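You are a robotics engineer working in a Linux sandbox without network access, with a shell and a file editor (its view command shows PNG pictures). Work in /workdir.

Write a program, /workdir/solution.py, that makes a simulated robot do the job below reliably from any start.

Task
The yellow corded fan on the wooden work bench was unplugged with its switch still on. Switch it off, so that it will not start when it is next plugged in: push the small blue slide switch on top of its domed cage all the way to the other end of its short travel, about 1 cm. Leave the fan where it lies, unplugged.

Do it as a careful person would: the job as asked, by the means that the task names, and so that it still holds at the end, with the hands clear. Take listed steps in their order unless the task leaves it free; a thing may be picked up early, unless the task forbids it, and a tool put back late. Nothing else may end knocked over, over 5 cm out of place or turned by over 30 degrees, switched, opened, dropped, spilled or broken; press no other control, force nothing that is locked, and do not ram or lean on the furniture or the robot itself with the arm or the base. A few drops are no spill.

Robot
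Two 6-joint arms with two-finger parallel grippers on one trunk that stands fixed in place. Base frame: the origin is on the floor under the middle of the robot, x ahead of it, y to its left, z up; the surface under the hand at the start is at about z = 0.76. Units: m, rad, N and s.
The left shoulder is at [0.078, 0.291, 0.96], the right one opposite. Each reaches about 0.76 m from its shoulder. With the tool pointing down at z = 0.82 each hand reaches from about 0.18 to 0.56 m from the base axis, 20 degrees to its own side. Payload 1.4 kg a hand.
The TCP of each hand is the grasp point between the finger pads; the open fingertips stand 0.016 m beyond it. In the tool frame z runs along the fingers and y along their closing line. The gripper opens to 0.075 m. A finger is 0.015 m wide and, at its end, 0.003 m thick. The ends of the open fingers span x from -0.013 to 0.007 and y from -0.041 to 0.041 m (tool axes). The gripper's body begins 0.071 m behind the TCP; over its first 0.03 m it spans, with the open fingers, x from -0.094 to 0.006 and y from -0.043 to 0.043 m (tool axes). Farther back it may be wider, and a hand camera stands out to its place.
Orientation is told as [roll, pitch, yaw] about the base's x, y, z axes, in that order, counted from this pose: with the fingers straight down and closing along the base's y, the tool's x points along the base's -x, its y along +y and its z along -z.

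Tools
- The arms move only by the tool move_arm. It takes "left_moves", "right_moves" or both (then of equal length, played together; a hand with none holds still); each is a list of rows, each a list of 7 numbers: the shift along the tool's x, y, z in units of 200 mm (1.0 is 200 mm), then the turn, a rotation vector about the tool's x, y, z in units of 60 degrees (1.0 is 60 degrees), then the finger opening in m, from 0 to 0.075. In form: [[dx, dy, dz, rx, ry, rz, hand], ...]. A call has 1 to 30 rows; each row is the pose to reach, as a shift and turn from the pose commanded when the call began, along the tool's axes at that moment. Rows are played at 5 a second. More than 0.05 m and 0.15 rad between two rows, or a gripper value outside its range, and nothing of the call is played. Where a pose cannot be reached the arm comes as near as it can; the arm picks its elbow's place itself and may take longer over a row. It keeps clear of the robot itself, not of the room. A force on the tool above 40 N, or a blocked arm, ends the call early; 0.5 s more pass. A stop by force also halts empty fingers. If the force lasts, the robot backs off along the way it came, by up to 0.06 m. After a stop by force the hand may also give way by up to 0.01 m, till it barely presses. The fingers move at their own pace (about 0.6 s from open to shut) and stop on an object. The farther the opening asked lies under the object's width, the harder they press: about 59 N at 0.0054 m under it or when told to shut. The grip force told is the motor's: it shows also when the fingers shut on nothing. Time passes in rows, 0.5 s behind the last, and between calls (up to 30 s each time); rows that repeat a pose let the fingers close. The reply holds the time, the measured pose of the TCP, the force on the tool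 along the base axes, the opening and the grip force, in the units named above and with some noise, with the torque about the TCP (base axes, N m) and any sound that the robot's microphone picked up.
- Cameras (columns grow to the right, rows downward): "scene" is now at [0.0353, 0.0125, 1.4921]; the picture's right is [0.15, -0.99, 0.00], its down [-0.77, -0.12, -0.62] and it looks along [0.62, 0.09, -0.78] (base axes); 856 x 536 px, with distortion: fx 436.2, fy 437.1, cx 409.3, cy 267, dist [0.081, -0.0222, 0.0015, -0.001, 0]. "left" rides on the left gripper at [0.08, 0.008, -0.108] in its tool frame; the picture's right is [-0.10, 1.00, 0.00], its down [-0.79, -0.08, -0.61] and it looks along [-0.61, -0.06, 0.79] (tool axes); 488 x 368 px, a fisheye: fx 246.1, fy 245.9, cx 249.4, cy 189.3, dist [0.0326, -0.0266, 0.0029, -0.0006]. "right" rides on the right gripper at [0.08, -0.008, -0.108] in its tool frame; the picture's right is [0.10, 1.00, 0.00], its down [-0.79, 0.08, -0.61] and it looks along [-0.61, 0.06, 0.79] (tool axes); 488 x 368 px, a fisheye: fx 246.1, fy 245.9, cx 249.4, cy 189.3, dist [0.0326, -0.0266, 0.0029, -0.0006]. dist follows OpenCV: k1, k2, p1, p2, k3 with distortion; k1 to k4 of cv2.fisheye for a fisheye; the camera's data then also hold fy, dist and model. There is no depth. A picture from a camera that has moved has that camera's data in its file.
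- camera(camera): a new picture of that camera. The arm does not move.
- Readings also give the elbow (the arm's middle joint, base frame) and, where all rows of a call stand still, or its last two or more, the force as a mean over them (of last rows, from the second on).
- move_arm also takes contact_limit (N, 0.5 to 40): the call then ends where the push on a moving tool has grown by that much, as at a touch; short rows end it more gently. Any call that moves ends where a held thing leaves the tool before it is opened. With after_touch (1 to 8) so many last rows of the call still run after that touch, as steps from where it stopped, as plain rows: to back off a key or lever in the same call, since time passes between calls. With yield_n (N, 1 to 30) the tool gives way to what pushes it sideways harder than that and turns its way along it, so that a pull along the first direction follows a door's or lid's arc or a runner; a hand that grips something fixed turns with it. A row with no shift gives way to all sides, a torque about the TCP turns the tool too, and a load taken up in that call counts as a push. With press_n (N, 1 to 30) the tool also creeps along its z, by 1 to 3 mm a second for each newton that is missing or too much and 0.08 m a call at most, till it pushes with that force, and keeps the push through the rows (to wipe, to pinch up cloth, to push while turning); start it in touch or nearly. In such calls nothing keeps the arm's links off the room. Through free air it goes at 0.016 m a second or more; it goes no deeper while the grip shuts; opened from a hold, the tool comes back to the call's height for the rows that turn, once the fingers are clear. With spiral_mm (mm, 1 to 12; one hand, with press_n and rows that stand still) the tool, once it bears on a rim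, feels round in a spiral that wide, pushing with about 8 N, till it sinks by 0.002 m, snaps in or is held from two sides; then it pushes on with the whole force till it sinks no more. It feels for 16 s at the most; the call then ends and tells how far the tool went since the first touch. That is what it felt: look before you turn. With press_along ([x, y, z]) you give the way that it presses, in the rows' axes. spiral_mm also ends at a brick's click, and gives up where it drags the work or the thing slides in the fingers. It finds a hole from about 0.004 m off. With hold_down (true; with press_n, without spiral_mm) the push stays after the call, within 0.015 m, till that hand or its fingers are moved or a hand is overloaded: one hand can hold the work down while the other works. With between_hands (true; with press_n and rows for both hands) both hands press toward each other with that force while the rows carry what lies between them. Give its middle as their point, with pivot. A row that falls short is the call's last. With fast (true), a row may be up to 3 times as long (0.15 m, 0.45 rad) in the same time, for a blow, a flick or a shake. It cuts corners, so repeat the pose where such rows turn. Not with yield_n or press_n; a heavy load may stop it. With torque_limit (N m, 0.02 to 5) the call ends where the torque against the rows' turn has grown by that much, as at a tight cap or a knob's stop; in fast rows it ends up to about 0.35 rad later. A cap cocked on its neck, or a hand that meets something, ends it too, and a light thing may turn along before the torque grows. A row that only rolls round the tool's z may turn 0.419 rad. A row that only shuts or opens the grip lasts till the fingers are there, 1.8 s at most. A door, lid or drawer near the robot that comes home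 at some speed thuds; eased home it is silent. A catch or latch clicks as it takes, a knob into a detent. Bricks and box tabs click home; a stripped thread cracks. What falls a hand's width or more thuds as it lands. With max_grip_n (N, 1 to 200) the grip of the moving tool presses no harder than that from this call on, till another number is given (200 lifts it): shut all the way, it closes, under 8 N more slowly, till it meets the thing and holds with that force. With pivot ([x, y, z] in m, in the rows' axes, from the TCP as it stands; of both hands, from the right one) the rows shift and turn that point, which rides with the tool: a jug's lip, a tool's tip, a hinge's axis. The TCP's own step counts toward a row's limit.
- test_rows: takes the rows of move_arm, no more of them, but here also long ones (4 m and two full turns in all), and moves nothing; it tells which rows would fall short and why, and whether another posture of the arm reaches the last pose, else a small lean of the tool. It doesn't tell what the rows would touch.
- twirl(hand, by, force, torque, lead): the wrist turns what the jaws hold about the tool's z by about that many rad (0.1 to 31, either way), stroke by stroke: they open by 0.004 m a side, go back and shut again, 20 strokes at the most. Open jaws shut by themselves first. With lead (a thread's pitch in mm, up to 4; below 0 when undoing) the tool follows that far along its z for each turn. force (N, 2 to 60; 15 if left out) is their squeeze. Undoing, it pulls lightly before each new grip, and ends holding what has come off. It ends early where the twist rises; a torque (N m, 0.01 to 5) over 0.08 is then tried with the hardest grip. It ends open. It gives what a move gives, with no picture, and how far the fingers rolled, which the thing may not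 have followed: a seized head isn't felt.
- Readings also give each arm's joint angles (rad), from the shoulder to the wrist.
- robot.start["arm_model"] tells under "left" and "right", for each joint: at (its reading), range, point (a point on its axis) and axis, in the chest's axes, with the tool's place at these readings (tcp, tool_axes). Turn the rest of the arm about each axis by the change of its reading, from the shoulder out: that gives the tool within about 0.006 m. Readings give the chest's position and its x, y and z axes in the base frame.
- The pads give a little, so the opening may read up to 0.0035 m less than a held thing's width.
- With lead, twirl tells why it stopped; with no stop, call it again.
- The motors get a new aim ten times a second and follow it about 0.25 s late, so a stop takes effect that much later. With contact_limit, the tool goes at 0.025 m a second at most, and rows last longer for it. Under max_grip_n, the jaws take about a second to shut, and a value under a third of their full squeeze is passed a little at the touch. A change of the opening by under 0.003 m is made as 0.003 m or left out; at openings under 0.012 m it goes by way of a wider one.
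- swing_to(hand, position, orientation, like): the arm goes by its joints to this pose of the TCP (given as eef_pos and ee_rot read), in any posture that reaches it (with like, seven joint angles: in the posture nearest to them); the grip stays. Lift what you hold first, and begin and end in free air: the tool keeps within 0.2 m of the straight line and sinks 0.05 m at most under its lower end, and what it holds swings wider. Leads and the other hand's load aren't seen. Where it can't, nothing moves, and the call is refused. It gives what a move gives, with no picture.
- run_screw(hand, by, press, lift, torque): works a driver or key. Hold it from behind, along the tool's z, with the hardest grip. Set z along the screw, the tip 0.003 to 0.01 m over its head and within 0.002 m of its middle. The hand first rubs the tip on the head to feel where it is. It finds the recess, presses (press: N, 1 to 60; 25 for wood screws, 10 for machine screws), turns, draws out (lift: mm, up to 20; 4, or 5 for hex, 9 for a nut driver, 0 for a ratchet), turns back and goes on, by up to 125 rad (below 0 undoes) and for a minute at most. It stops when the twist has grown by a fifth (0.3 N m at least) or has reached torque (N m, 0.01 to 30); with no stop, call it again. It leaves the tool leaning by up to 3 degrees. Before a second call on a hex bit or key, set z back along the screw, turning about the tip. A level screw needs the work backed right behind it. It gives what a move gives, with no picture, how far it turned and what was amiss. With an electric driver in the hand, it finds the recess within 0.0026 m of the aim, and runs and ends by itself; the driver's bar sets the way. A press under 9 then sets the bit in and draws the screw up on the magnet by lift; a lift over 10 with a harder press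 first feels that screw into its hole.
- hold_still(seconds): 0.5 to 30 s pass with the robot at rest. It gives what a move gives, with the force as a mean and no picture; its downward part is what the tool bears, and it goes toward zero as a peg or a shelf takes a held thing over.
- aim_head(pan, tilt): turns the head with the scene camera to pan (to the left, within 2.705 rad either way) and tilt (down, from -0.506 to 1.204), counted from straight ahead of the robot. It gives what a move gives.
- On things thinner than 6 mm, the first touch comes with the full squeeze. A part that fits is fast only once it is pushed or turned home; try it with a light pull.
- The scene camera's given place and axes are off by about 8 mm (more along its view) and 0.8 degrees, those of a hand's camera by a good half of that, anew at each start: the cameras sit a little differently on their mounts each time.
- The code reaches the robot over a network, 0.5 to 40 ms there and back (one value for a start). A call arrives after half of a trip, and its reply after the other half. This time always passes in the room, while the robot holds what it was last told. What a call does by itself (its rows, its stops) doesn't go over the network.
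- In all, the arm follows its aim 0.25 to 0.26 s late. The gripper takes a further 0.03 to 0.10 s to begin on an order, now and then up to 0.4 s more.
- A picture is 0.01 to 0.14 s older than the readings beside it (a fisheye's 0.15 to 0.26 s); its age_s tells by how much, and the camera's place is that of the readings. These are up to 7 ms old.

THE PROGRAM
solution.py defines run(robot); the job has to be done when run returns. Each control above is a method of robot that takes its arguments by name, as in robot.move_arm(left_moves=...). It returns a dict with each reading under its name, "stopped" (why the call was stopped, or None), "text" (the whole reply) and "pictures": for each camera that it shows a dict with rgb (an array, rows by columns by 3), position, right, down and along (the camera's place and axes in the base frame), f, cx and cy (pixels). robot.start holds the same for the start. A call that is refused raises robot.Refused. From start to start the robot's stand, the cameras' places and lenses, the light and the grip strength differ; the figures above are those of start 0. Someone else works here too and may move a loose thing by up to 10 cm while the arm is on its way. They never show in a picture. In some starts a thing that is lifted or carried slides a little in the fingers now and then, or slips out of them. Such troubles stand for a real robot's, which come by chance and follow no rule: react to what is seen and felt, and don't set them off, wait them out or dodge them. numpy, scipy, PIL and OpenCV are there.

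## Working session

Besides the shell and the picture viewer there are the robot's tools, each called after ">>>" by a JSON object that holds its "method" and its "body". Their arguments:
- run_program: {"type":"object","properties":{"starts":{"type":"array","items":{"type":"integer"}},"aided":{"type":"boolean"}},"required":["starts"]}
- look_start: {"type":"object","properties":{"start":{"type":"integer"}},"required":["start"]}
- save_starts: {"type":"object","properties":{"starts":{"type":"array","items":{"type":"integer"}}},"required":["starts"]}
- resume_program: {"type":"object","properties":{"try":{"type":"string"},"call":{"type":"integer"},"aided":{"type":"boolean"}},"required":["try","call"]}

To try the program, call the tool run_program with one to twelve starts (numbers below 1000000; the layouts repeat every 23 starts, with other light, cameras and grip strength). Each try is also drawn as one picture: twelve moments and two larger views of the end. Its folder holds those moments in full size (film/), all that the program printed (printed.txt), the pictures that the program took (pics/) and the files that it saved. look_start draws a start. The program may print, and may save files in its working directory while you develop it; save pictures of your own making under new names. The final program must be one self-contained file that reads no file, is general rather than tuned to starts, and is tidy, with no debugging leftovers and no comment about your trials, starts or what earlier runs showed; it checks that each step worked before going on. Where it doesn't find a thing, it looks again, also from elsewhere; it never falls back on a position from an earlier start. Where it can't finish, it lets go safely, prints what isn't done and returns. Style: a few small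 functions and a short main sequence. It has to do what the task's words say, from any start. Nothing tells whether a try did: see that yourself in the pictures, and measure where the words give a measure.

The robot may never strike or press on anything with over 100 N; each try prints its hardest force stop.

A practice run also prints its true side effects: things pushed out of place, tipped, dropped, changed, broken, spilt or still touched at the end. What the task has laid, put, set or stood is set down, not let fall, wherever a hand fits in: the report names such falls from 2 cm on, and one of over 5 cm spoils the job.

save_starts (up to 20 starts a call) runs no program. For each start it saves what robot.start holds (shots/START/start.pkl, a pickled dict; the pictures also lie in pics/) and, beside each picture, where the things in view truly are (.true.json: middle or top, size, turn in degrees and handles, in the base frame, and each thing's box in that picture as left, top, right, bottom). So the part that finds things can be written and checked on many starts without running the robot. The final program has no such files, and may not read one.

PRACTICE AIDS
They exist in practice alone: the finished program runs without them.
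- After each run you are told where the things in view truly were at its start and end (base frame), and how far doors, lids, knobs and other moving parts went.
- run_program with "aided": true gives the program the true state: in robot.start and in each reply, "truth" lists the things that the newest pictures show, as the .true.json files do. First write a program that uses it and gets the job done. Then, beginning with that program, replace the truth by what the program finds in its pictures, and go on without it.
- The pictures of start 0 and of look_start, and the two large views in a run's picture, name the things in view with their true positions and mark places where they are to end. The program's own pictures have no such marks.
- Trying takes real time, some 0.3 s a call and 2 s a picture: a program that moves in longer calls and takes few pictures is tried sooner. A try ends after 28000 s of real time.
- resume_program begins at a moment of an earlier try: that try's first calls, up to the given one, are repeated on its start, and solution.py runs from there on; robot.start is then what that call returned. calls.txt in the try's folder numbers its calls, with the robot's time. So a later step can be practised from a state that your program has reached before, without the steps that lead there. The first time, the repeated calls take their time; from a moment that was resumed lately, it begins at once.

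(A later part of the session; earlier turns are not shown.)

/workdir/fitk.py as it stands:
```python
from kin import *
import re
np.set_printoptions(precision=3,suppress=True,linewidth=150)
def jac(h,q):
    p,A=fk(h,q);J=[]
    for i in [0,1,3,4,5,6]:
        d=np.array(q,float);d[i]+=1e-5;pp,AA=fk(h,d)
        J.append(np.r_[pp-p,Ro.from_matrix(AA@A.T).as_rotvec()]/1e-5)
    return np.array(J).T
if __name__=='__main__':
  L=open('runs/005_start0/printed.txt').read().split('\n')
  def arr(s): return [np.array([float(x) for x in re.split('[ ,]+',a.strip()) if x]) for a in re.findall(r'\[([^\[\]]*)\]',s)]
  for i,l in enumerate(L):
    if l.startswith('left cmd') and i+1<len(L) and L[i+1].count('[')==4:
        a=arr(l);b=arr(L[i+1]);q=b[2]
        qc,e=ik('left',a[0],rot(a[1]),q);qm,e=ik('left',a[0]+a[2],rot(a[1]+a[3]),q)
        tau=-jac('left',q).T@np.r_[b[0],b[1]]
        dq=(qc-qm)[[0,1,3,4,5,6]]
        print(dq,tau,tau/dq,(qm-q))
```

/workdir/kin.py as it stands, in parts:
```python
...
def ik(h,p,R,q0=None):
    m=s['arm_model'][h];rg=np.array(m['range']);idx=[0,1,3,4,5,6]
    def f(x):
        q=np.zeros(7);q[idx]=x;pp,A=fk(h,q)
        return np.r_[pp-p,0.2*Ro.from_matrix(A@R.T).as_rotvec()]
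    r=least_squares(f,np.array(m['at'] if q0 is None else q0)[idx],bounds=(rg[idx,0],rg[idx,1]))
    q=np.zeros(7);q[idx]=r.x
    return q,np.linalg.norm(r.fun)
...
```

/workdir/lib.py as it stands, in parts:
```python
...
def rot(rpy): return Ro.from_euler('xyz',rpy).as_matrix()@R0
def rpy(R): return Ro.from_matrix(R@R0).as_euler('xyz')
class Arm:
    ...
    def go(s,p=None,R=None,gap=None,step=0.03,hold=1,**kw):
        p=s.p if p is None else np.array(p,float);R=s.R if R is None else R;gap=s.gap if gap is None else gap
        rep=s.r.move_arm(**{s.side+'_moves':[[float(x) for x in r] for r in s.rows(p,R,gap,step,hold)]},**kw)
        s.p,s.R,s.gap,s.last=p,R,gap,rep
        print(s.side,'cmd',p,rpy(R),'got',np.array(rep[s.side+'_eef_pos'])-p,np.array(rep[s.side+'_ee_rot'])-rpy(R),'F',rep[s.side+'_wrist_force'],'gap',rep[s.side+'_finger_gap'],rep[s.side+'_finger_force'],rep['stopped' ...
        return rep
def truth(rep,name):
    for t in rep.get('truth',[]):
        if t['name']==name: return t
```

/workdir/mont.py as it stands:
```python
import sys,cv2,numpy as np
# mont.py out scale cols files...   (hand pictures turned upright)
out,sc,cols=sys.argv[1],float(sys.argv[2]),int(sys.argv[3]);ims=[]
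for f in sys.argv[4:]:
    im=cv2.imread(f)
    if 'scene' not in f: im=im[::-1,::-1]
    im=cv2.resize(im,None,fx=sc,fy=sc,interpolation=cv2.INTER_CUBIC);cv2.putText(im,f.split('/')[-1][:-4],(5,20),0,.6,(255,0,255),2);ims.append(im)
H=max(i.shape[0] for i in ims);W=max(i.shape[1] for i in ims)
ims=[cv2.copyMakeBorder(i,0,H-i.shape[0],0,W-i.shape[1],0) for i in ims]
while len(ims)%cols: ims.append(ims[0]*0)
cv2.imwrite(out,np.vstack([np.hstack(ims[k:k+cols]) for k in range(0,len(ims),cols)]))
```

```bash
cd /workdir; cat > ana.py <<'E'
from fitk import *
import sys,json
for l in open(sys.argv[1]):
    if l.startswith('LOG'):
        d=json.loads(l[4:l.index('}')+1]);h=d['h']
        qc,e=ik(h,np.array(d['p']),rot(d['rpy']),d['q'])
        tau=-jac(h,d['q']).T@np.r_[d['F'],d['T']]
        dq=(qc-d['q'])[[0,1,3,4,5,6]]
        print(h[0],np.array(d['p']),'pm',np.array(d['pm']),np.array(d['rm']),'F',np.array(d['F']).round(1),'dq',dq,'tau',tau.round(2),d['gap'],l[l.index('}')+1:].strip())
    elif 'TRUTH' in l: print(l.rstrip())
E
D=$(ls -d runs/* | tail -1); python3 ana.py $D/printed.txt
```

```text
l [0.567 0.004 0.985] pm [0.566 0.008 0.988] [-0.011 -0.796  0.007] F [-6.5  5.2 -2.6] dq [ 0.007  0.018 -0.021  0.002  0.012  0.001] tau [ 0.69 -1.2  -2.16 -1.98 -0.18  0.21] 0.075 []
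l [0.637 0.004 0.94 ] pm [0.637 0.002 0.95 ] [-0.016 -1.012 -0.04 ] F [-1.5  0.6  1.7] dq [-0.002  0.013  0.006 -0.006  0.    -0.   ] tau [-0.07  1.03  0.42  0.01 -0.08 -0.02] 0.0302 []
l [0.64  0.004 0.913] pm [0.64  0.002 0.924] [-0.016 -1.012 -0.038] F [-0.  -0.6  2. ] dq [-0.003  0.015  0.01  -0.011 -0.002 -0.002] tau [-0.3   1.2   0.83  0.33 -0.01 -0.02] 0.0302 []
l [0.64  0.004 0.913] pm [0.64  0.003 0.924] [-0.012 -1.014 -0.037] F [-0.2 -0.5  2.1] dq [-0.001  0.015  0.008 -0.008 -0.004 -0.002] tau [-0.32  1.2   0.76  0.23 -0.03  0.01] 0.0106 []
   TRUTH ([0.647, 0.003, 0.905], 0.012) ([0.64, -0.019, 0.843], -3.0, 0)
l [0.64  0.004 0.903] pm [0.641 0.003 0.924] [-0.014 -1.023 -0.037] F [ 3.4 -3.5  6.4] dq [-0.003  0.025  0.019 -0.021 -0.005  0.002] tau [-1.11  4.03  3.4   1.68  0.29 -0.1 ] 0.0106 []
   TRUTH ([0.648, 0.003, 0.905], 0.012) ([0.641, -0.02, 0.843], -3.0, 0)
l [0.64  0.004 0.893] pm [0.642 0.002 0.923] [-0.016 -1.037 -0.035] F [ 0.6 -1.8  7.1] dq [-0.003  0.038  0.022 -0.024 -0.011  0.007] tau [-0.92  4.39  3.1   1.28  0.11 -0.05] 0.0106 []
l [0.64  0.004 0.883] pm [ 0.646 -0.     0.922] [-0.033 -1.067 -0.017] F [-0.8 -0.9  6.7] dq [-0.005  0.046  0.022  0.001 -0.018  0.012] tau [-0.76  4.03  2.57  0.91 -0.03  0.05] 0.0106 []
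   TRUTH ([0.654, 0.001, 0.905], 0.012) ([0.646, -0.022, 0.843], -3.0, 0)
l [0.64  0.004 0.873] pm [ 0.649 -0.002  0.922] [-0.063 -1.093  0.009] F [-3.5  1.2  6.8] dq [-0.005  0.055  0.02   0.025 -0.018  0.014] tau [-0.36  4.08  2.07  0.52 -0.27  0.15] 0.0107 []
l [0.64  0.004 0.863] pm [ 0.653 -0.003  0.921] [-0.089 -1.114  0.03 ] F [-4.1  1.4  7.8] dq [-0.005  0.065  0.026  0.036 -0.019  0.015] tau [-0.42  4.72  2.38  0.62 -0.35  0.2 ] 0.0107 []
   TRUTH ([0.662, -0.003, 0.905], 0.012) ([0.654, -0.026, 0.843], -3.0, 0)
l [0.64  0.004 0.853] pm [ 0.657 -0.006  0.92 ] [-0.126 -1.138  0.068] F [-4.5  1.8  8.5] dq [-0.005  0.068  0.033  0.055 -0.021  0.015] tau [-0.37  5.15  2.59  0.72 -0.35  0.2 ] 0.0107 []
l [0.64  0.004 0.843] pm [ 0.661 -0.008  0.92 ] [-0.166 -1.163  0.106] F [-3.8  1.4  9.5] dq [-0.005  0.073  0.04   0.069 -0.026  0.015] tau [-0.4   5.9   3.25  1.11 -0.34  0.17] 0.0109 []
   TRUTH ([0.671, -0.007, 0.905], 0.012) ([0.664, -0.03, 0.843], -3.0, 0)
l [0.635 0.004 0.843] pm [ 0.662 -0.009  0.92 ] [-0.208 -1.183  0.146] F [ 1.9 -2.1  8.9] dq [-0.002  0.061  0.044  0.106 -0.026  0.018] tau [-0.68  5.81  4.29  1.94 -0.    0.06] 0.0109 []
   TRUTH ([0.672, -0.008, 0.905], 0.012) ([0.665, -0.031, 0.843], -3.0, 0)
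l [0.63  0.005 0.843] pm [ 0.66 -0.01  0.92] [-0.25  -1.199  0.185] F [ 5.5 -3.4  6.9] dq [ 0.001  0.052  0.043  0.139 -0.023  0.02 ] tau [-0.33  4.62  4.14  2.05  0.07  0.07] 0.0109 []
   TRUTH ([0.672, -0.008, 0.905], 0.012) ([0.665, -0.031, 0.843], -3.0, 0)
l [0.625 0.005 0.843] pm [ 0.658 -0.01   0.92 ] [-0.283 -1.208  0.215] F [ 6.9 -4.1  6.4] dq [ 0.001  0.05   0.039  0.159 -0.019  0.019] tau [-0.24  4.41  4.32  2.2   0.1   0.04] 0.0109 []
   TRUTH ([0.67, -0.007, 0.905], 0.0119) ([0.663, -0.03, 0.843], -3.0, 0)
l [0.62  0.005 0.843] pm [ 0.654 -0.009  0.92 ] [-0.298 -1.209  0.229] F [ 6.1 -3.2  6.3] dq [ 0.005  0.048  0.039  0.165 -0.015  0.019] tau [-0.08  4.32  4.1   2.06  0.11  0.09] 0.0109 []
   TRUTH ([0.667, -0.007, 0.905], 0.0119) ([0.66, -0.029, 0.843], -3.0, 0)
l [0.615 0.005 0.843] pm [ 0.651 -0.009  0.92 ] [-0.309 -1.21   0.239] F [ 6.3 -3.1  6.2] dq [ 0.008  0.045  0.046  0.168 -0.013  0.018] tau [0.05 4.26 4.1  2.07 0.1  0.05] 0.0109 []
   TRUTH ([0.664, -0.006, 0.905], 0.0119) ([0.657, -0.029, 0.843], -3.0, 0)
l [0.61  0.006 0.843] pm [ 0.647 -0.008  0.92 ] [-0.316 -1.21   0.248] F [ 6.5 -2.9  6.1] dq [ 0.009  0.041  0.052  0.164 -0.012  0.018] tau [0.26 4.21 4.12 2.09 0.06 0.05] 0.0109 []
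   TRUTH ([0.66, -0.005, 0.905], 0.0118) ([0.653, -0.028, 0.843], -3.0, 0)
l [0.605 0.006 0.843] pm [ 0.642 -0.008  0.92 ] [-0.323 -1.208  0.257] F [ 6.8 -2.9  6.1] dq [ 0.011  0.046  0.047  0.167 -0.015  0.017] tau [0.35 4.1  4.11 2.04 0.06 0.06] 0.0109 []
   TRUTH ([0.655, -0.005, 0.905], 0.0118) ([0.648, -0.027, 0.843], -3.0, 0)
l [0.6   0.006 0.843] pm [ 0.636 -0.007  0.92 ] [-0.326 -1.206  0.262] F [ 6.3 -2.7  5.8] dq [ 0.011  0.046  0.043  0.166 -0.016  0.014] tau [ 0.38  3.96  3.99  2.02  0.02 -0.01] 0.0109 []
   TRUTH ([0.65, -0.004, 0.905], 0.0118) ([0.643, -0.027, 0.843], -3.0, 0)
   TRUTH ([0.636, 0.001, 0.905], 0.0119) ([0.629, -0.022, 0.843], -3.0, 0)
```

```bash
cd /workdir; cat > dbg.py <<'E'
import json
def tr(robot,c='left'):
    r=robot.camera(camera=c)
    s=truth(r,'desk fan switch');f=truth(r,'desk fan motor cage')
    print('   TRUTH',s and (s['centre'],s['now']),f and (f['centre'],f['yaw'],f['tilt']))
def extra(r):
    return [l for l in r['text'].split('\n') if not l.startswith(('left','right','t:','chest','head'))]
def log(robot,*AA):
  r=robot.hold_still(seconds=0.6)
  for A in AA:
    h=A.side
    print('LOG',json.dumps(dict(h=h,p=list(A.p),rpy=list(rpy(A.R)),q=r[h+'_joint angles'],pm=r[h+'_eef_pos'],rm=r[h+'_ee_rot'],F=r.get(h+'_mean force',r[h+'_wrist_force']),T=r[h+'_ft_torque'],gap=r[h+'_finger_gap'])),extra(A.last))
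E
cat > body.py <<'E'
def run(robot):
    t=truth(robot.start,'desk fan switch')
    sw=np.array(t['centre']);ax=np.array(t['axis']);yaw=np.arctan2(ax[1],ax[0]);lat=np.array([-ax[1],ax[0],0])
    c=sw-0.006*ax-0.014*lat;c[2]=0
    L=Arm(robot,'left');Rr=Arm(robot,'right')
    g=c-0.056*ax-0.105*lat+[0,0,0.882]
    r=Rr.go(g+[-0.06,0,0.04],rot([0,-0.9,yaw]),gap=0.035)
    tr(robot,'right')
    r=Rr.go(g+[-0.02,0,0.0],step=0.01)
    tr(robot,'right')
    r=Rr.go(g+[0,0,-0.004],step=0.005)
    tr(robot,'right')
    r=Rr.go(gap=0,hold=4);log(robot,Rr)
    tr(robot,'right')
    r=L.go(sw+[-0.08,0.05,0.12],rot([0,-0.8,0]))
    r=L.go(sw+[-0.01,0.0,0.035],rot([0,-1.0,yaw]),gap=0.03);print(extra(r))
    r=L.go(sw+[-0.007,0.0,0.008],step=0.004,hold=2)
    r=L.go(gap=0,hold=4);log(robot,L,Rr)
    tr(robot);tr(robot,'right');tr(robot,'scene')
    for k in range(14):
        r=L.go(L.p-0.006*ax-[0,0,0.002],step=0.002,hold=0);log(robot,L,Rr)
        tr(robot)
    tr(robot,'right');tr(robot,'scene')
    r=L.go(L.p+0.05*ax+[0,0,0.028],step=0.01)
    r=L.go(gap=0.03,hold=4)
    r=L.go(L.p+[0,0,0.05])
    tr(robot)
E
cat lib.py dbg.py body.py > solution.py
```

```text
(no output)
```

>>> {"method": "run_program", "body": {"starts": [0], "aided": true}}

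```text
start 0: the program ran to its end; ended at 58 s after 65 calls; force stops 0; side effects: fan back is still touched; picture: runs/008_start0/film.png
truly, at the start (base frame, m): desk fan switch middle [0.647, 0.004, 0.905], slid to 0.012 (shut 0.0, open 0.012); tester screwdriver middle [0.588, 0.185, 0.768], turned -13.0 degrees; desk fan motor cage middle [0.64, -0.019, 0.843], turned -3.0 degrees; desk fan cord middle [0.607, -0.286, 0.784]; tool drawer middle [0.424, 0.297, 0.644], slid to 0.0 (shut 0.0, open 0.32); paint brush middle [0.595, 0.293, 0.768], turned 2.0 degrees; desk fan impeller middle [0.64, -0.009, 0.797], turned to -0.0 degrees (shut 0.0, open 360.0); desk fan plug middle [0.616, -0.29, 0.767], turned 97.0 degrees; desk fan middle [0.64, -0.009, 0.776], turned -3.0 degrees
truly, at the end (base frame, m): desk fan switch middle [0.621, 0.021, 0.905], slid to 0.0 (shut 0.0, open 0.012); desk fan screw 4 middle [0.554, -0.071, 0.792], turned 2.0 degrees; desk fan motor cage middle [0.627, -0.002, 0.843], turned 2.0 degrees; desk fan impeller middle [0.627, 0.007, 0.797], turned to -0.6 degrees (shut 0.0, open 360.0); desk fan middle [0.627, 0.007, 0.776], turned 2.0 degrees; desk fan screw 1 middle [0.549, 0.081, 0.792], turned 2.0 degrees; desk fan cord middle [0.604, -0.281, 0.784]; desk fan plug middle [0.616, -0.29, 0.767], turned 97.0 degrees; tester screwdriver middle [0.588, 0.185, 0.768], turned -13.0 degrees; screw dish middle [0.77, 0.194, 0.772], turned -93.0 degrees; paint brush middle [0.595, 0.293, 0.768], turned 2.0 degrees; spray bottle middle [0.819, 0.362, 0.895], turned -73.0 degrees; spray bottle trigger middle [0.808, 0.397, 0.985], turned to -0.0 degrees (shut 0.0, open 20.0)
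truly, parts that move: desk fan switch slides from 0 (shut) to 12 (open) mm: 12 at the start, -0 to 12 on the way, 0 at the end; tool drawer slides from 0 (shut) to 320 (open) mm: 0 at the start, 0 to 0 on the way, 0 at the end; desk fan impeller turns from 0 (shut) to 360 (open) degrees: -0 at the start, -0.6 to -0 on the way, -0.6 at the end; spray bottle trigger turns from 0 (shut) to 20 (open) degrees: -0 at the start, -0 to -0 on the way, -0 at the end
], "pm": [0.5698, -0.0962, 0.8786], "rm": [0.042, -0.873, -0.024], "F": [-6.18, -0.71, 2.51], "T": [0.46, -0.09, 0.45], "gap": 0.0078} []
   TRUTH ([0.616, 0.027, 0.905], -0.0) ([0.624, 0.004, 0.843], 4.0, 0)
left cmd [0.562  0.0079 0.887 ] [ 0.   -1.   -0.05] got [0.0392 0.0145 0.0334] [-0.183 -0.14   0.261] F [14.7, -3.2, 1.0] gap 0.0109 58.9 None []
LOG {"h": "left", "p": [0.5619999999999999, 0.007899999999999999, 0.887], "rpy": [0.0, -1.0, -0.04995839572194277], "q": [0.595, 0.716, 0.0, 1.482, -0.127, 2.117, 0.36], "pm": [0.6012, 0.0225, 0.9203], "rm": [-0.183, -1.14, 0.211], "F": [15.21, -2.89, 0.15], "T": [0.06, 0.01, 0.28], "gap": 0.0109} []
LOG {"h": "right", "p": [0.57905, -0.1119, 0.878], "rpy": [-3.469446951953614e-18, -0.9, -0.04995839572194277], "q": [0.454, 0.618, 0.0, 1.627, 0.072, 1.885, 0.314], "pm": [0.5687, -0.0945, 0.8785], "rm": [0.042, -0.871, -0.017], "F": [-6.08, -0.54, 3.05], "T": [0.45, -0.09, 0.45], "gap": 0.0078} []
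   TRUTH ([0.614, 0.029, 0.905], -0.0) ([0.621, 0.007, 0.843], 4.0, 0)
left cmd [0.556  0.0082 0.885 ] [ 0.   -1.   -0.05] got [0.0417 0.0162 0.0351] [-0.199 -0.148  0.287] F [15.6, -2.3, -0.6] gap 0.0109 59.1 None []
LOG {"h": "left", "p": [0.5559999999999999, 0.008199999999999999, 0.885], "rpy": [0.0, -1.0, -0.04995839572194277], "q": [0.599, 0.703, 0.0, 1.513, -0.152, 2.131, 0.367], "pm": [0.5977, 0.0244, 0.92], "rm": [-0.199, -1.148, 0.237], "F": [16.06, -2.54, -0.29], "T": [0.09, 0.01, 0.34], "gap": 0.0109} []
LOG {"h": "right", "p": [0.57905, -0.1119, 0.878], "rpy": [-3.469446951953614e-18, -0.9, -0.04995839572194277], "q": [0.456, 0.616, 0.0, 1.627, 0.075, 1.88, 0.311], "pm": [0.5676, -0.093, 0.8786], "rm": [0.043, -0.868, -0.012], "F": [-6.88, -0.58, 3.22], "T": [0.56, -0.18, 0.54], "gap": 0.0078} []
   TRUTH ([0.611, 0.031, 0.905], -0.0) ([0.619, 0.009, 0.843], 5.0, 0)
   TRUTH ([0.611, 0.031, 0.905], -0.0) ([0.619, 0.009, 0.843], 5.0, 0)
   TRUTH ([0.611, 0.031, 0.905], -0.0) ([0.619, 0.009, 0.843], 5.0, 0)
left cmd [0.606  0.0057 0.913 ] [ 0.   -1.   -0.05] got [0.005  0.01   0.0088] [ 0.002 -0.045  0.055] F [-6.1, 3.4, 0.0] gap 0.0107 59.0 None []
left cmd [0.606  0.0057 0.913 ] [ 0.   -1.   -0.05] got [0.0027 0.0041 0.0067] [-0.02  -0.028  0.038] F [-3.9, 3.1, -1.4] gap 0.0298 0.0 None []
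left cmd [0.606  0.0057 0.963 ] [ 0.   -1.   -0.05] got [-0.0001  0.0038 -0.0127] [ 0.023  0.017 -0.009] F [-0.8, 0.4, -2.4] gap 0.0298 0.0 None []
   TRUTH ([0.621, 0.021, 0.905], 0.0) ([0.627, -0.002, 0.843], 2.0, 0)
```

```bash
cd /workdir; D=$(ls -d runs/* | tail -1); python3 ana.py $D/printed.txt; ls $D/pics/*.png | xargs -n1 basename | tr '\n' ' '
```

```text
   TRUTH ([0.647, 0.004, 0.905], 0.012) ([0.64, -0.019, 0.843], -3.0, 0)
   TRUTH ([0.647, 0.004, 0.905], 0.012) ([0.64, -0.019, 0.843], -3.0, 0)
   TRUTH ([0.647, 0.004, 0.905], 0.012) ([0.64, -0.019, 0.843], -3.0, 0)
r [ 0.579 -0.112  0.878] pm [ 0.576 -0.111  0.878] [ 0.021 -0.89  -0.072] F [-6.2 -2.9  1.7] dq [-0.001  0.008 -0.006 -0.012  0.005 -0.019] tau [ 0.11  0.51 -1.22 -0.88  0.25 -0.2 ] 0.0078 []
   TRUTH ([0.648, 0.005, 0.905], 0.012) ([0.641, -0.018, 0.843], -3.0, 0)
l [0.64  0.004 0.913] pm [0.64  0.003 0.922] [-0.023 -1.014 -0.03 ] F [ 1.9 -1.2  1.4] dq [-0.001  0.016 -0.002  0.003  0.    -0.005] tau [-0.15  1.06  1.12  0.72  0.13 -0.17] 0.0109 []
r [ 0.579 -0.112  0.878] pm [ 0.576 -0.11   0.878] [ 0.028 -0.888 -0.077] F [-5.2 -2.6  0.9] dq [-0.001  0.008 -0.006 -0.012  0.008 -0.021] tau [ 0.2   0.05 -1.33 -0.91  0.18 -0.12] 0.0078 []
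   TRUTH ([0.648, 0.005, 0.905], 0.012) ([0.641, -0.018, 0.843], -3.0, 0)
   TRUTH ([0.648, 0.005, 0.905], 0.012) ([0.641, -0.018, 0.843], -3.0, 0)
   TRUTH ([0.648, 0.005, 0.905], 0.012) ([0.641, -0.018, 0.843], -3.0, 0)
l [0.634 0.004 0.911] pm [0.639 0.002 0.922] [-0.042 -1.031 -0.014] F [ 4.9 -3.1  2. ] dq [ 0.002  0.006  0.009  0.021  0.002 -0.002] tau [-0.33  1.53  2.02  1.34  0.22 -0.15] 0.0109 []
r [ 0.579 -0.112  0.878] pm [ 0.576 -0.11   0.878] [ 0.028 -0.888 -0.077] F [-5.4 -2.9  1. ] dq [-0.001  0.008 -0.006 -0.012  0.008 -0.021] tau [ 0.32  0.23 -1.24 -0.82  0.15 -0.19] 0.0078 []
   TRUTH ([0.648, 0.005, 0.905], 0.012) ([0.641, -0.018, 0.843], -3.0, 0)
l [0.628 0.005 0.909] pm [0.639 0.002 0.922] [-0.059 -1.045  0.002] F [ 7.8 -4.2  1.8] dq [ 0.006 -0.004  0.023  0.035  0.005  0.002] tau [-0.13  1.4   2.46  1.7   0.26 -0.09] 0.0109 []
r [ 0.579 -0.112  0.878] pm [ 0.576 -0.11   0.878] [ 0.028 -0.888 -0.077] F [-5.6 -2.8  0.8] dq [-0.001  0.008 -0.006 -0.012  0.008 -0.021] tau [ 0.23  0.15 -1.32 -0.84  0.17 -0.2 ] 0.0078 []
   TRUTH ([0.648, 0.005, 0.905], 0.0119) ([0.641, -0.018, 0.843], -3.0, 0)
l [0.622 0.005 0.907] pm [0.638 0.002 0.922] [-0.084 -1.068  0.026] F [10.6 -5.1  0.3] dq [ 0.01  -0.008  0.022  0.068  0.006  0.004] tau [ 0.21  0.63  2.49  1.88  0.32 -0.15] 0.0107 []
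r [ 0.579 -0.112  0.878] pm [ 0.576 -0.11   0.878] [ 0.028 -0.888 -0.077] F [-5.4 -2.8  1.2] dq [-0.001  0.008 -0.005 -0.01   0.01  -0.021] tau [ 0.3   0.14 -1.35 -0.97  0.17 -0.19] 0.0078 []
   TRUTH ([0.648, 0.005, 0.905], 0.0117) ([0.641, -0.018, 0.843], -3.0, 0)
l [0.616 0.005 0.905] pm [0.637 0.003 0.922] [-0.103 -1.084  0.052] F [12.  -4.7 -0. ] dq [ 0.014 -0.013  0.027  0.085  0.     0.002] tau [ 0.82  0.53  2.67  2.01  0.27 -0.18] 0.0109 []
r [ 0.579 -0.112  0.878] pm [ 0.576 -0.109  0.879] [ 0.033 -0.89  -0.075] F [-5.3 -2.7  0.4] dq [-0.001  0.008 -0.005 -0.009  0.014 -0.019] tau [ 0.27 -0.1  -1.45 -0.9   0.11 -0.15] 0.0077 []
   TRUTH ([0.647, 0.007, 0.906], 0.0115) ([0.64, -0.016, 0.843], -2.0, 0)
l [0.61  0.005 0.903] pm [0.625 0.004 0.922] [-0.076 -1.074  0.03 ] F [ 6.7 -3.2  1.8] dq [ 0.008  0.001  0.017  0.067 -0.009  0.002] tau [ 0.07  1.45  2.39  1.53  0.26 -0.11] 0.0107 ['heard: click']
r [ 0.579 -0.112  0.878] pm [ 0.576 -0.109  0.878] [ 0.033 -0.888 -0.075] F [-4.7 -2.2  0.2] dq [-0.001  0.008 -0.005 -0.01   0.015 -0.019] tau [ 0.19 -0.16 -1.32 -0.82  0.03 -0.07] 0.0077 []
   TRUTH ([0.635, 0.007, 0.905], 0.0001) ([0.64, -0.016, 0.843], -2.0, 0)
l [0.604 0.006 0.901] pm [0.625 0.004 0.921] [-0.101 -1.089  0.052] F [11.4 -4.9  0.5] dq [ 0.014 -0.007  0.024  0.089 -0.006  0.006] tau [ 0.56  0.8   2.88  1.99  0.3  -0.13] 0.0107 []
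r [ 0.579 -0.112  0.878] pm [ 0.576 -0.109  0.878] [ 0.033 -0.888 -0.075] F [-5.  -2.6  1.3] dq [-0.001  0.008 -0.005 -0.01   0.015 -0.019] tau [ 0.23  0.18 -1.23 -0.91  0.22 -0.18] 0.0077 []
   TRUTH ([0.635, 0.007, 0.905], -0.0) ([0.64, -0.016, 0.843], -2.0, 0)
l [0.598 0.006 0.899] pm [0.621 0.007 0.921] [-0.122 -1.101  0.084] F [10.6 -3.8 -0.1] dq [ 0.018 -0.005  0.017  0.106 -0.012  0.001] tau [ 1.02  0.41  2.42  1.68  0.11 -0.11] 0.0109 []
r [ 0.579 -0.112  0.878] pm [ 0.575 -0.107  0.878] [ 0.035 -0.887 -0.066] F [-5.9 -2.1  1.7] dq [-0.001  0.008 -0.005 -0.01   0.024 -0.014] tau [-0.23  0.52 -1.09 -0.8   0.16 -0.02] 0.0077 []
   TRUTH ([0.632, 0.011, 0.905], -0.0) ([0.638, -0.012, 0.843], -1.0, 0)
l [0.592 0.006 0.897] pm [0.617 0.011 0.921] [-0.124 -1.103  0.103] F [11.6 -3.5  0.2] dq [ 0.024 -0.004  0.021  0.099 -0.024 -0.005] tau [ 1.53  0.65  2.77  1.86 -0.05 -0.18] 0.0109 []
r [ 0.579 -0.112  0.878] pm [ 0.574 -0.104  0.878] [ 0.037 -0.883 -0.054] F [-4.4 -0.9  1.9] dq [-0.007  0.01  -0.005 -0.012  0.031 -0.01 ] tau [-0.63  0.75 -0.48 -0.46  0.44 -0.12] 0.0078 []
   TRUTH ([0.628, 0.016, 0.905], -0.0) ([0.634, -0.008, 0.843], 0.0, 0)
l [0.586 0.007 0.895] pm [0.614 0.013 0.921] [-0.133 -1.11   0.124] F [13.2 -3.7  0.1] dq [ 0.026 -0.008  0.031  0.101 -0.033 -0.007] tau [ 1.87  0.63  3.07  2.03 -0.06 -0.19] 0.0109 []
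r [ 0.579 -0.112  0.878] pm [ 0.573 -0.102  0.879] [ 0.038 -0.882 -0.047] F [-4.8 -1.3  1.9] dq [-0.008  0.01  -0.005 -0.012  0.036 -0.007] tau [-0.6   0.89 -0.46 -0.37  0.49 -0.15] 0.0078 []
   TRUTH ([0.626, 0.018, 0.905], -0.0) ([0.632, -0.005, 0.843], 1.0, 0)
l [0.58  0.007 0.893] pm [0.612 0.015 0.921] [-0.143 -1.117  0.142] F [12.9 -3.5  0.4] dq [ 0.032 -0.011  0.038  0.105 -0.039 -0.008] tau [ 1.91  0.63  2.97  1.85 -0.08 -0.13] 0.0109 []
r [ 0.579 -0.112  0.878] pm [ 0.572 -0.1    0.879] [ 0.04  -0.88  -0.042] F [-5.  -1.2  2.3] dq [-0.01   0.01  -0.005 -0.014  0.042 -0.005] tau [-0.79  1.08 -0.34 -0.34  0.54 -0.06] 0.0078 []
   TRUTH ([0.623, 0.021, 0.905], -0.0) ([0.63, -0.002, 0.843], 2.0, 0)
l [0.574 0.007 0.891] pm [0.608 0.018 0.921] [-0.156 -1.126  0.164] F [13.6 -3.3  0.1] dq [ 0.034 -0.009  0.037  0.113 -0.047 -0.01 ] tau [ 2.28  0.45  2.99  1.83 -0.18 -0.16] 0.0109 []
r [ 0.579 -0.112  0.878] pm [ 0.571 -0.098  0.878] [ 0.042 -0.876 -0.033] F [-5.3 -0.8  2.4] dq [-0.014  0.011 -0.005 -0.017  0.049 -0.003] tau [-1.03  1.17 -0.3  -0.32  0.59 -0.1 ] 0.0078 []
   TRUTH ([0.62, 0.024, 0.905], -0.0) ([0.627, 0.001, 0.843], 3.0, 0)
l [0.568 0.008 0.889] pm [0.604 0.02  0.92 ] [-0.167 -1.132  0.189] F [14.3 -3.4 -0.2] dq [ 0.039 -0.009  0.037  0.119 -0.054 -0.013] tau [ 2.39  0.37  3.11  1.9  -0.16 -0.2 ] 0.0109 []
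r [ 0.579 -0.112  0.878] pm [ 0.57  -0.096  0.879] [ 0.042 -0.873 -0.024] F [-6.2 -0.7  2.5] dq [-0.017  0.013 -0.005 -0.019  0.054  0.   ] tau [-1.35  1.13 -0.52 -0.47  0.68 -0.04] 0.0078 []
   TRUTH ([0.616, 0.027, 0.905], -0.0) ([0.624, 0.004, 0.843], 4.0, 0)
l [0.562 0.008 0.887] pm [0.601 0.022 0.92 ] [-0.183 -1.14   0.211] F [15.2 -2.9  0.2] dq [ 0.043 -0.01   0.039  0.128 -0.061 -0.014] tau [ 2.94  0.61  3.41  2.03 -0.28 -0.22] 0.0109 []
r [ 0.579 -0.112  0.878] pm [ 0.569 -0.095  0.878] [ 0.042 -0.871 -0.017] F [-6.1 -0.5  3. ] dq [-0.019  0.013 -0.005 -0.023  0.059  0.002] tau [-1.42  1.42 -0.28 -0.37  0.69 -0.03] 0.0078 []
   TRUTH ([0.614, 0.029, 0.905], -0.0) ([0.621, 0.007, 0.843], 4.0, 0)
l [0.556 0.008 0.885] pm [0.598 0.024 0.92 ] [-0.199 -1.148  0.237] F [16.1 -2.5 -0.3] dq [ 0.046 -0.012  0.041  0.137 -0.069 -0.016] tau [ 3.41  0.36  3.37  1.97 -0.39 -0.2 ] 0.0109 []
r [ 0.579 -0.112  0.878] pm [ 0.568 -0.093  0.879] [ 0.043 -0.868 -0.012] F [-6.9 -0.6  3.2] dq [-0.021  0.015 -0.005 -0.026  0.064  0.005] tau [-1.67  1.58 -0.3  -0.36  0.83 -0.06] 0.0078 []
   TRUTH ([0.611, 0.031, 0.905], -0.0) ([0.619, 0.009, 0.843], 5.0, 0)
   TRUTH ([0.611, 0.031, 0.905], -0.0) ([0.619, 0.009, 0.843], 5.0, 0)
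   TRUTH ([0.611, 0.031, 0.905], -0.0) ([0.619, 0.009, 0.843], 5.0, 0)
   TRUTH ([0.621, 0.021, 0.905], 0.0) ([0.627, -0.002, 0.843], 2.0, 0)
000_left.png 000_right.png 000_scene.png 002_right.png 004_right.png 007_right.png 010_right.png 018_left.png 019_right.png 020_scene.png 023_left.png 026_left.png 030_left.png 033_left.png 037_left.png 040_left.png 043_left.png 047_left.png 050_left.png 054_left.png 057_left.png 060_left.png 064_left.png 067_left.png 068_right.png 069_scene.png 073_left.png 
```

```bash
cd /workdir; P=runs/008_start0/pics; python3 mont.py m.png 1.3 3 $P/002_right.png $P/004_right.png $P/007_right.png $P/010_right.png $P/018_left.png $P/033_left.png $P/037_left.png $P/068_right.png $P/073_left.png
```

```text
(no output)
```

View /workdir/m.png

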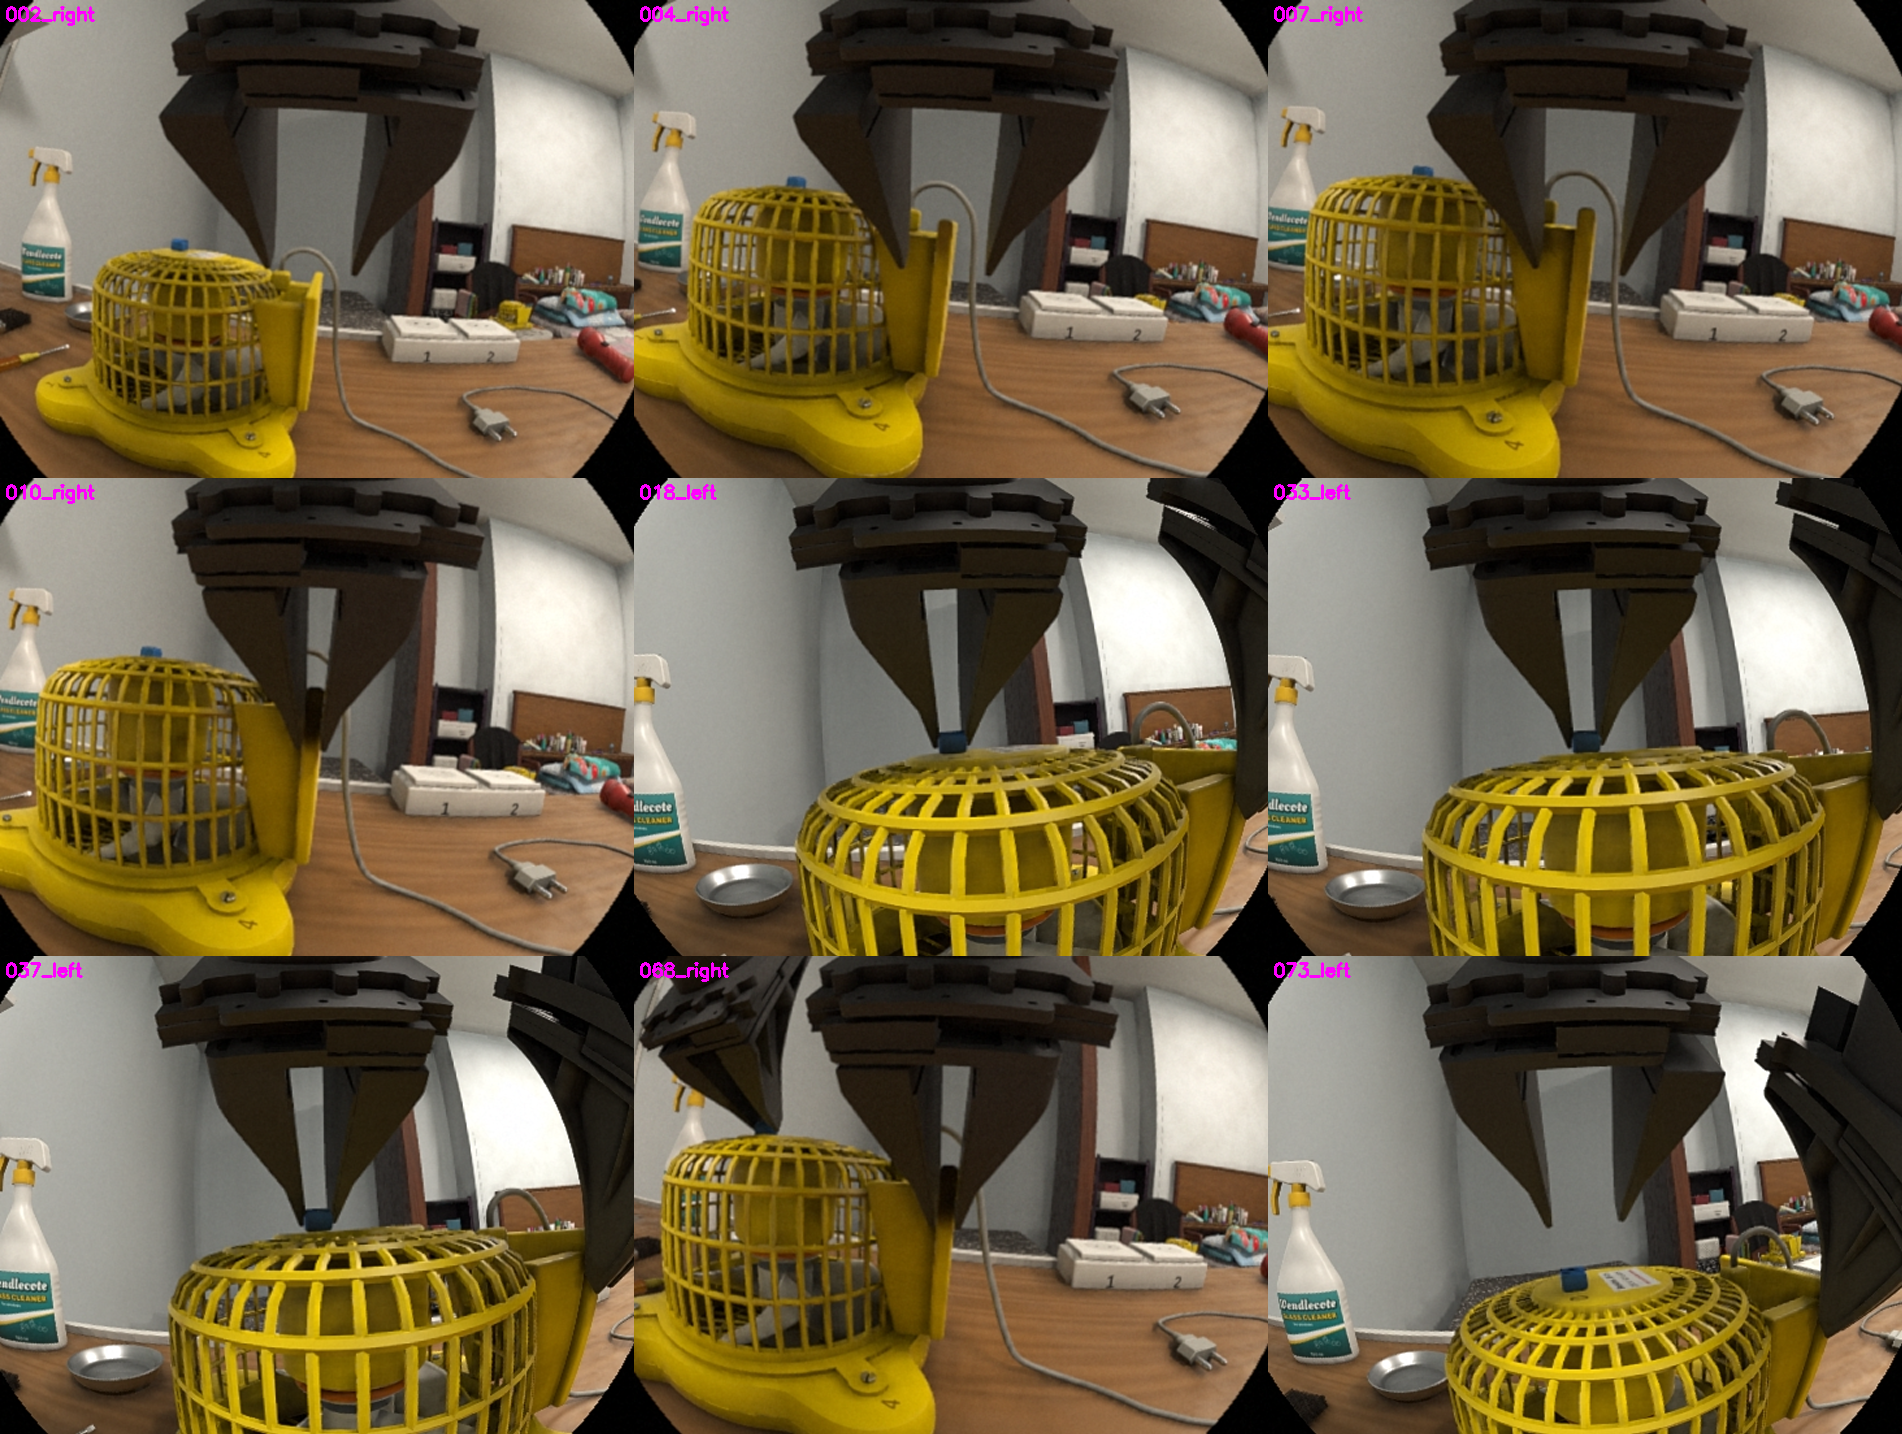

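View /workdir/runs/008_start0/pics/020_scene.png

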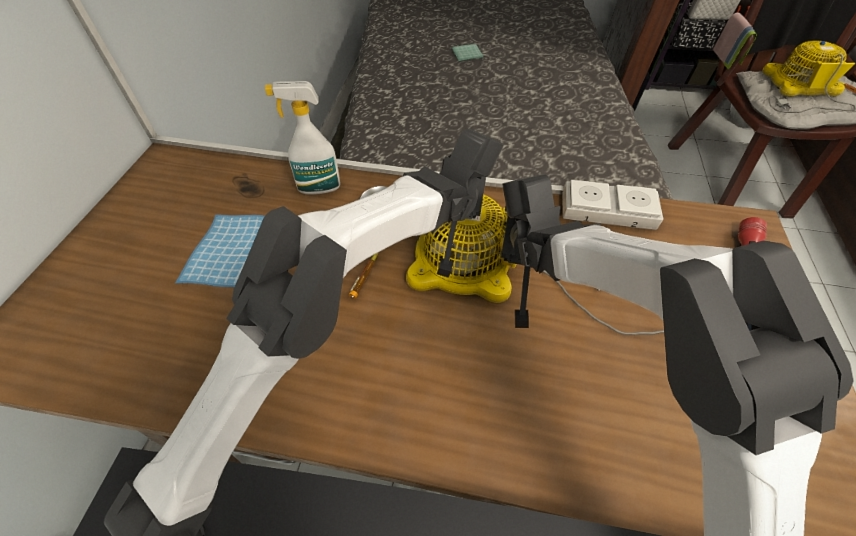

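```bash
cd /workdir; cat > reach.py <<'E'
from kin import *
import json
for i in range(23):
    T={t['name']:t for c in ['left','right','scene'] for t in json.load(open(f'shots/{i}/pics/000_{c}.true.json'))['things']}
    if 'desk fan switch' not in T: continue
    sw=np.array(T['desk fan switch']['centre']);ax=np.array(T['desk fan switch']['axis']);yaw=np.arctan2(ax[1],ax[0]);lat=np.array([-ax[1],ax[0],0])
    o=[]
    for dy in [0,-10,-20]:
        for th in range(40,95,2):
            q,e=ik('left',sw+[-0.007,0,0.018],rot([0,-np.radians(th),yaw+np.radians(dy)]))
            if e<1e-4 and q[3]>0.35: break
        o.append(th)
    g=sw-0.062*ax-0.119*lat+[0,0,-0.027]
    for th in range(20,95,2):
        q,e=ik('right',g,rot([0,-np.radians(th),yaw]))
        if e<1e-4 and q[3]>0.35: break
    print(i,sw,round(np.degrees(yaw)),o,th)
E
python3 reach.py
cat > body.py <<'E'
def run(robot):
    L=Arm(robot,'left');Rr=Arm(robot,'right')
    r=Rr.go([0.33,-0.27,1.03],rot([0,-0.5,0.2]))
    r=L.go([0.33,0.27,1.03],rot([0,-0.5,-0.2]))
    robot.aim_head(pan=0,tilt=0.8)
    def see(c):
        r=robot.camera(camera=c);t=truth(r,'desk fan switch')
        print('SEE',c,json.dumps([t,truth(r,'desk fan'),truth(r,'desk fan motor cage')]))
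        if t:
            see.sw=np.array(t['centre']);see.ax=np.array(t['axis'])
        sw,ax=see.sw,see.ax
        return sw,ax,np.array([-ax[1],ax[0],0]),np.arctan2(ax[1],ax[0])
    sw,ax,lat,yaw=see('scene')
    Rr.go(sw-0.16*ax-0.10*lat+[0,0,0.07],rot([0,-0.7,yaw]))
    sw,ax,lat,yaw=see('right')
    Rr.go(sw-0.12*ax-0.119*lat+[0,0,0.02],rot([0,-0.9,yaw]),gap=0.04)
    sw,ax,lat,yaw=see('right')
    Rr.go(sw-0.10*ax-0.119*lat+[0,0,-0.027])
    sw,ax,lat,yaw=see('right')
    L.go(sw-0.10*ax+0.02*lat+[0,0,0.10],rot([0,-0.95,yaw]))
    sw,ax,lat,yaw=see('left')
    L.go(sw-0.02*ax+[0,0,0.05],rot([0,-1.1,yaw]),gap=0.04)
    sw,ax,lat,yaw=see('left')
    L.go(sw-0.007*ax+[0,0,0.028])
    sw,ax,lat,yaw=see('left')
    sw,ax,lat,yaw=see('right')
E
cat lib.py dbg.py body.py > solution.py
```

```text
0 [0.647 0.004 0.905] -3 [50, 48, 46] 22
1 [ 0.643 -0.112  0.905] -6 [68, 64, 62] 20
2 [0.614 0.006 0.905] 3 [44, 42, 40] 20
3 [0.64  0.08  0.905] 5 [42, 40, 40] 30
4 [0.626 0.004 0.905] 5 [48, 46, 44] 20
5 [ 0.652 -0.004  0.905] -1 [54, 50, 48] 22
6 [0.652 0.102 0.905] 6 [42, 40, 40] 36
7 [ 0.657 -0.012  0.905] 2 [56, 54, 52] 24
8 [0.647 0.033 0.905] 2 [48, 46, 44] 26
9 [0.635 0.107 0.905] 7 [40, 40, 40] 34
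10 [ 0.647 -0.117  0.905] -7 [70, 66, 64] 20
11 [0.63  0.028 0.905] 5 [46, 44, 42] 22
13 [ 0.653 -0.031  0.905] 1 [58, 54, 52] 22
14 [0.619 0.    0.905] -2 [46, 42, 42] 20
15 [ 0.622 -0.023  0.905] 2 [50, 48, 46] 20
16 [0.633 0.067 0.905] 6 [42, 40, 40] 28
17 [ 0.661 -0.021  0.905] 1 [58, 56, 54] 24
18 [ 0.636 -0.056  0.905] -3 [58, 54, 52] 20
19 [0.651 0.064 0.905] 6 [46, 44, 42] 30
20 [ 0.619 -0.023  0.905] 0 [50, 46, 44] 20
21 [ 0.615 -0.063  0.905] -7 [52, 50, 48] 20
22 [0.626 0.063 0.905] 6 [40, 40, 40] 26
```

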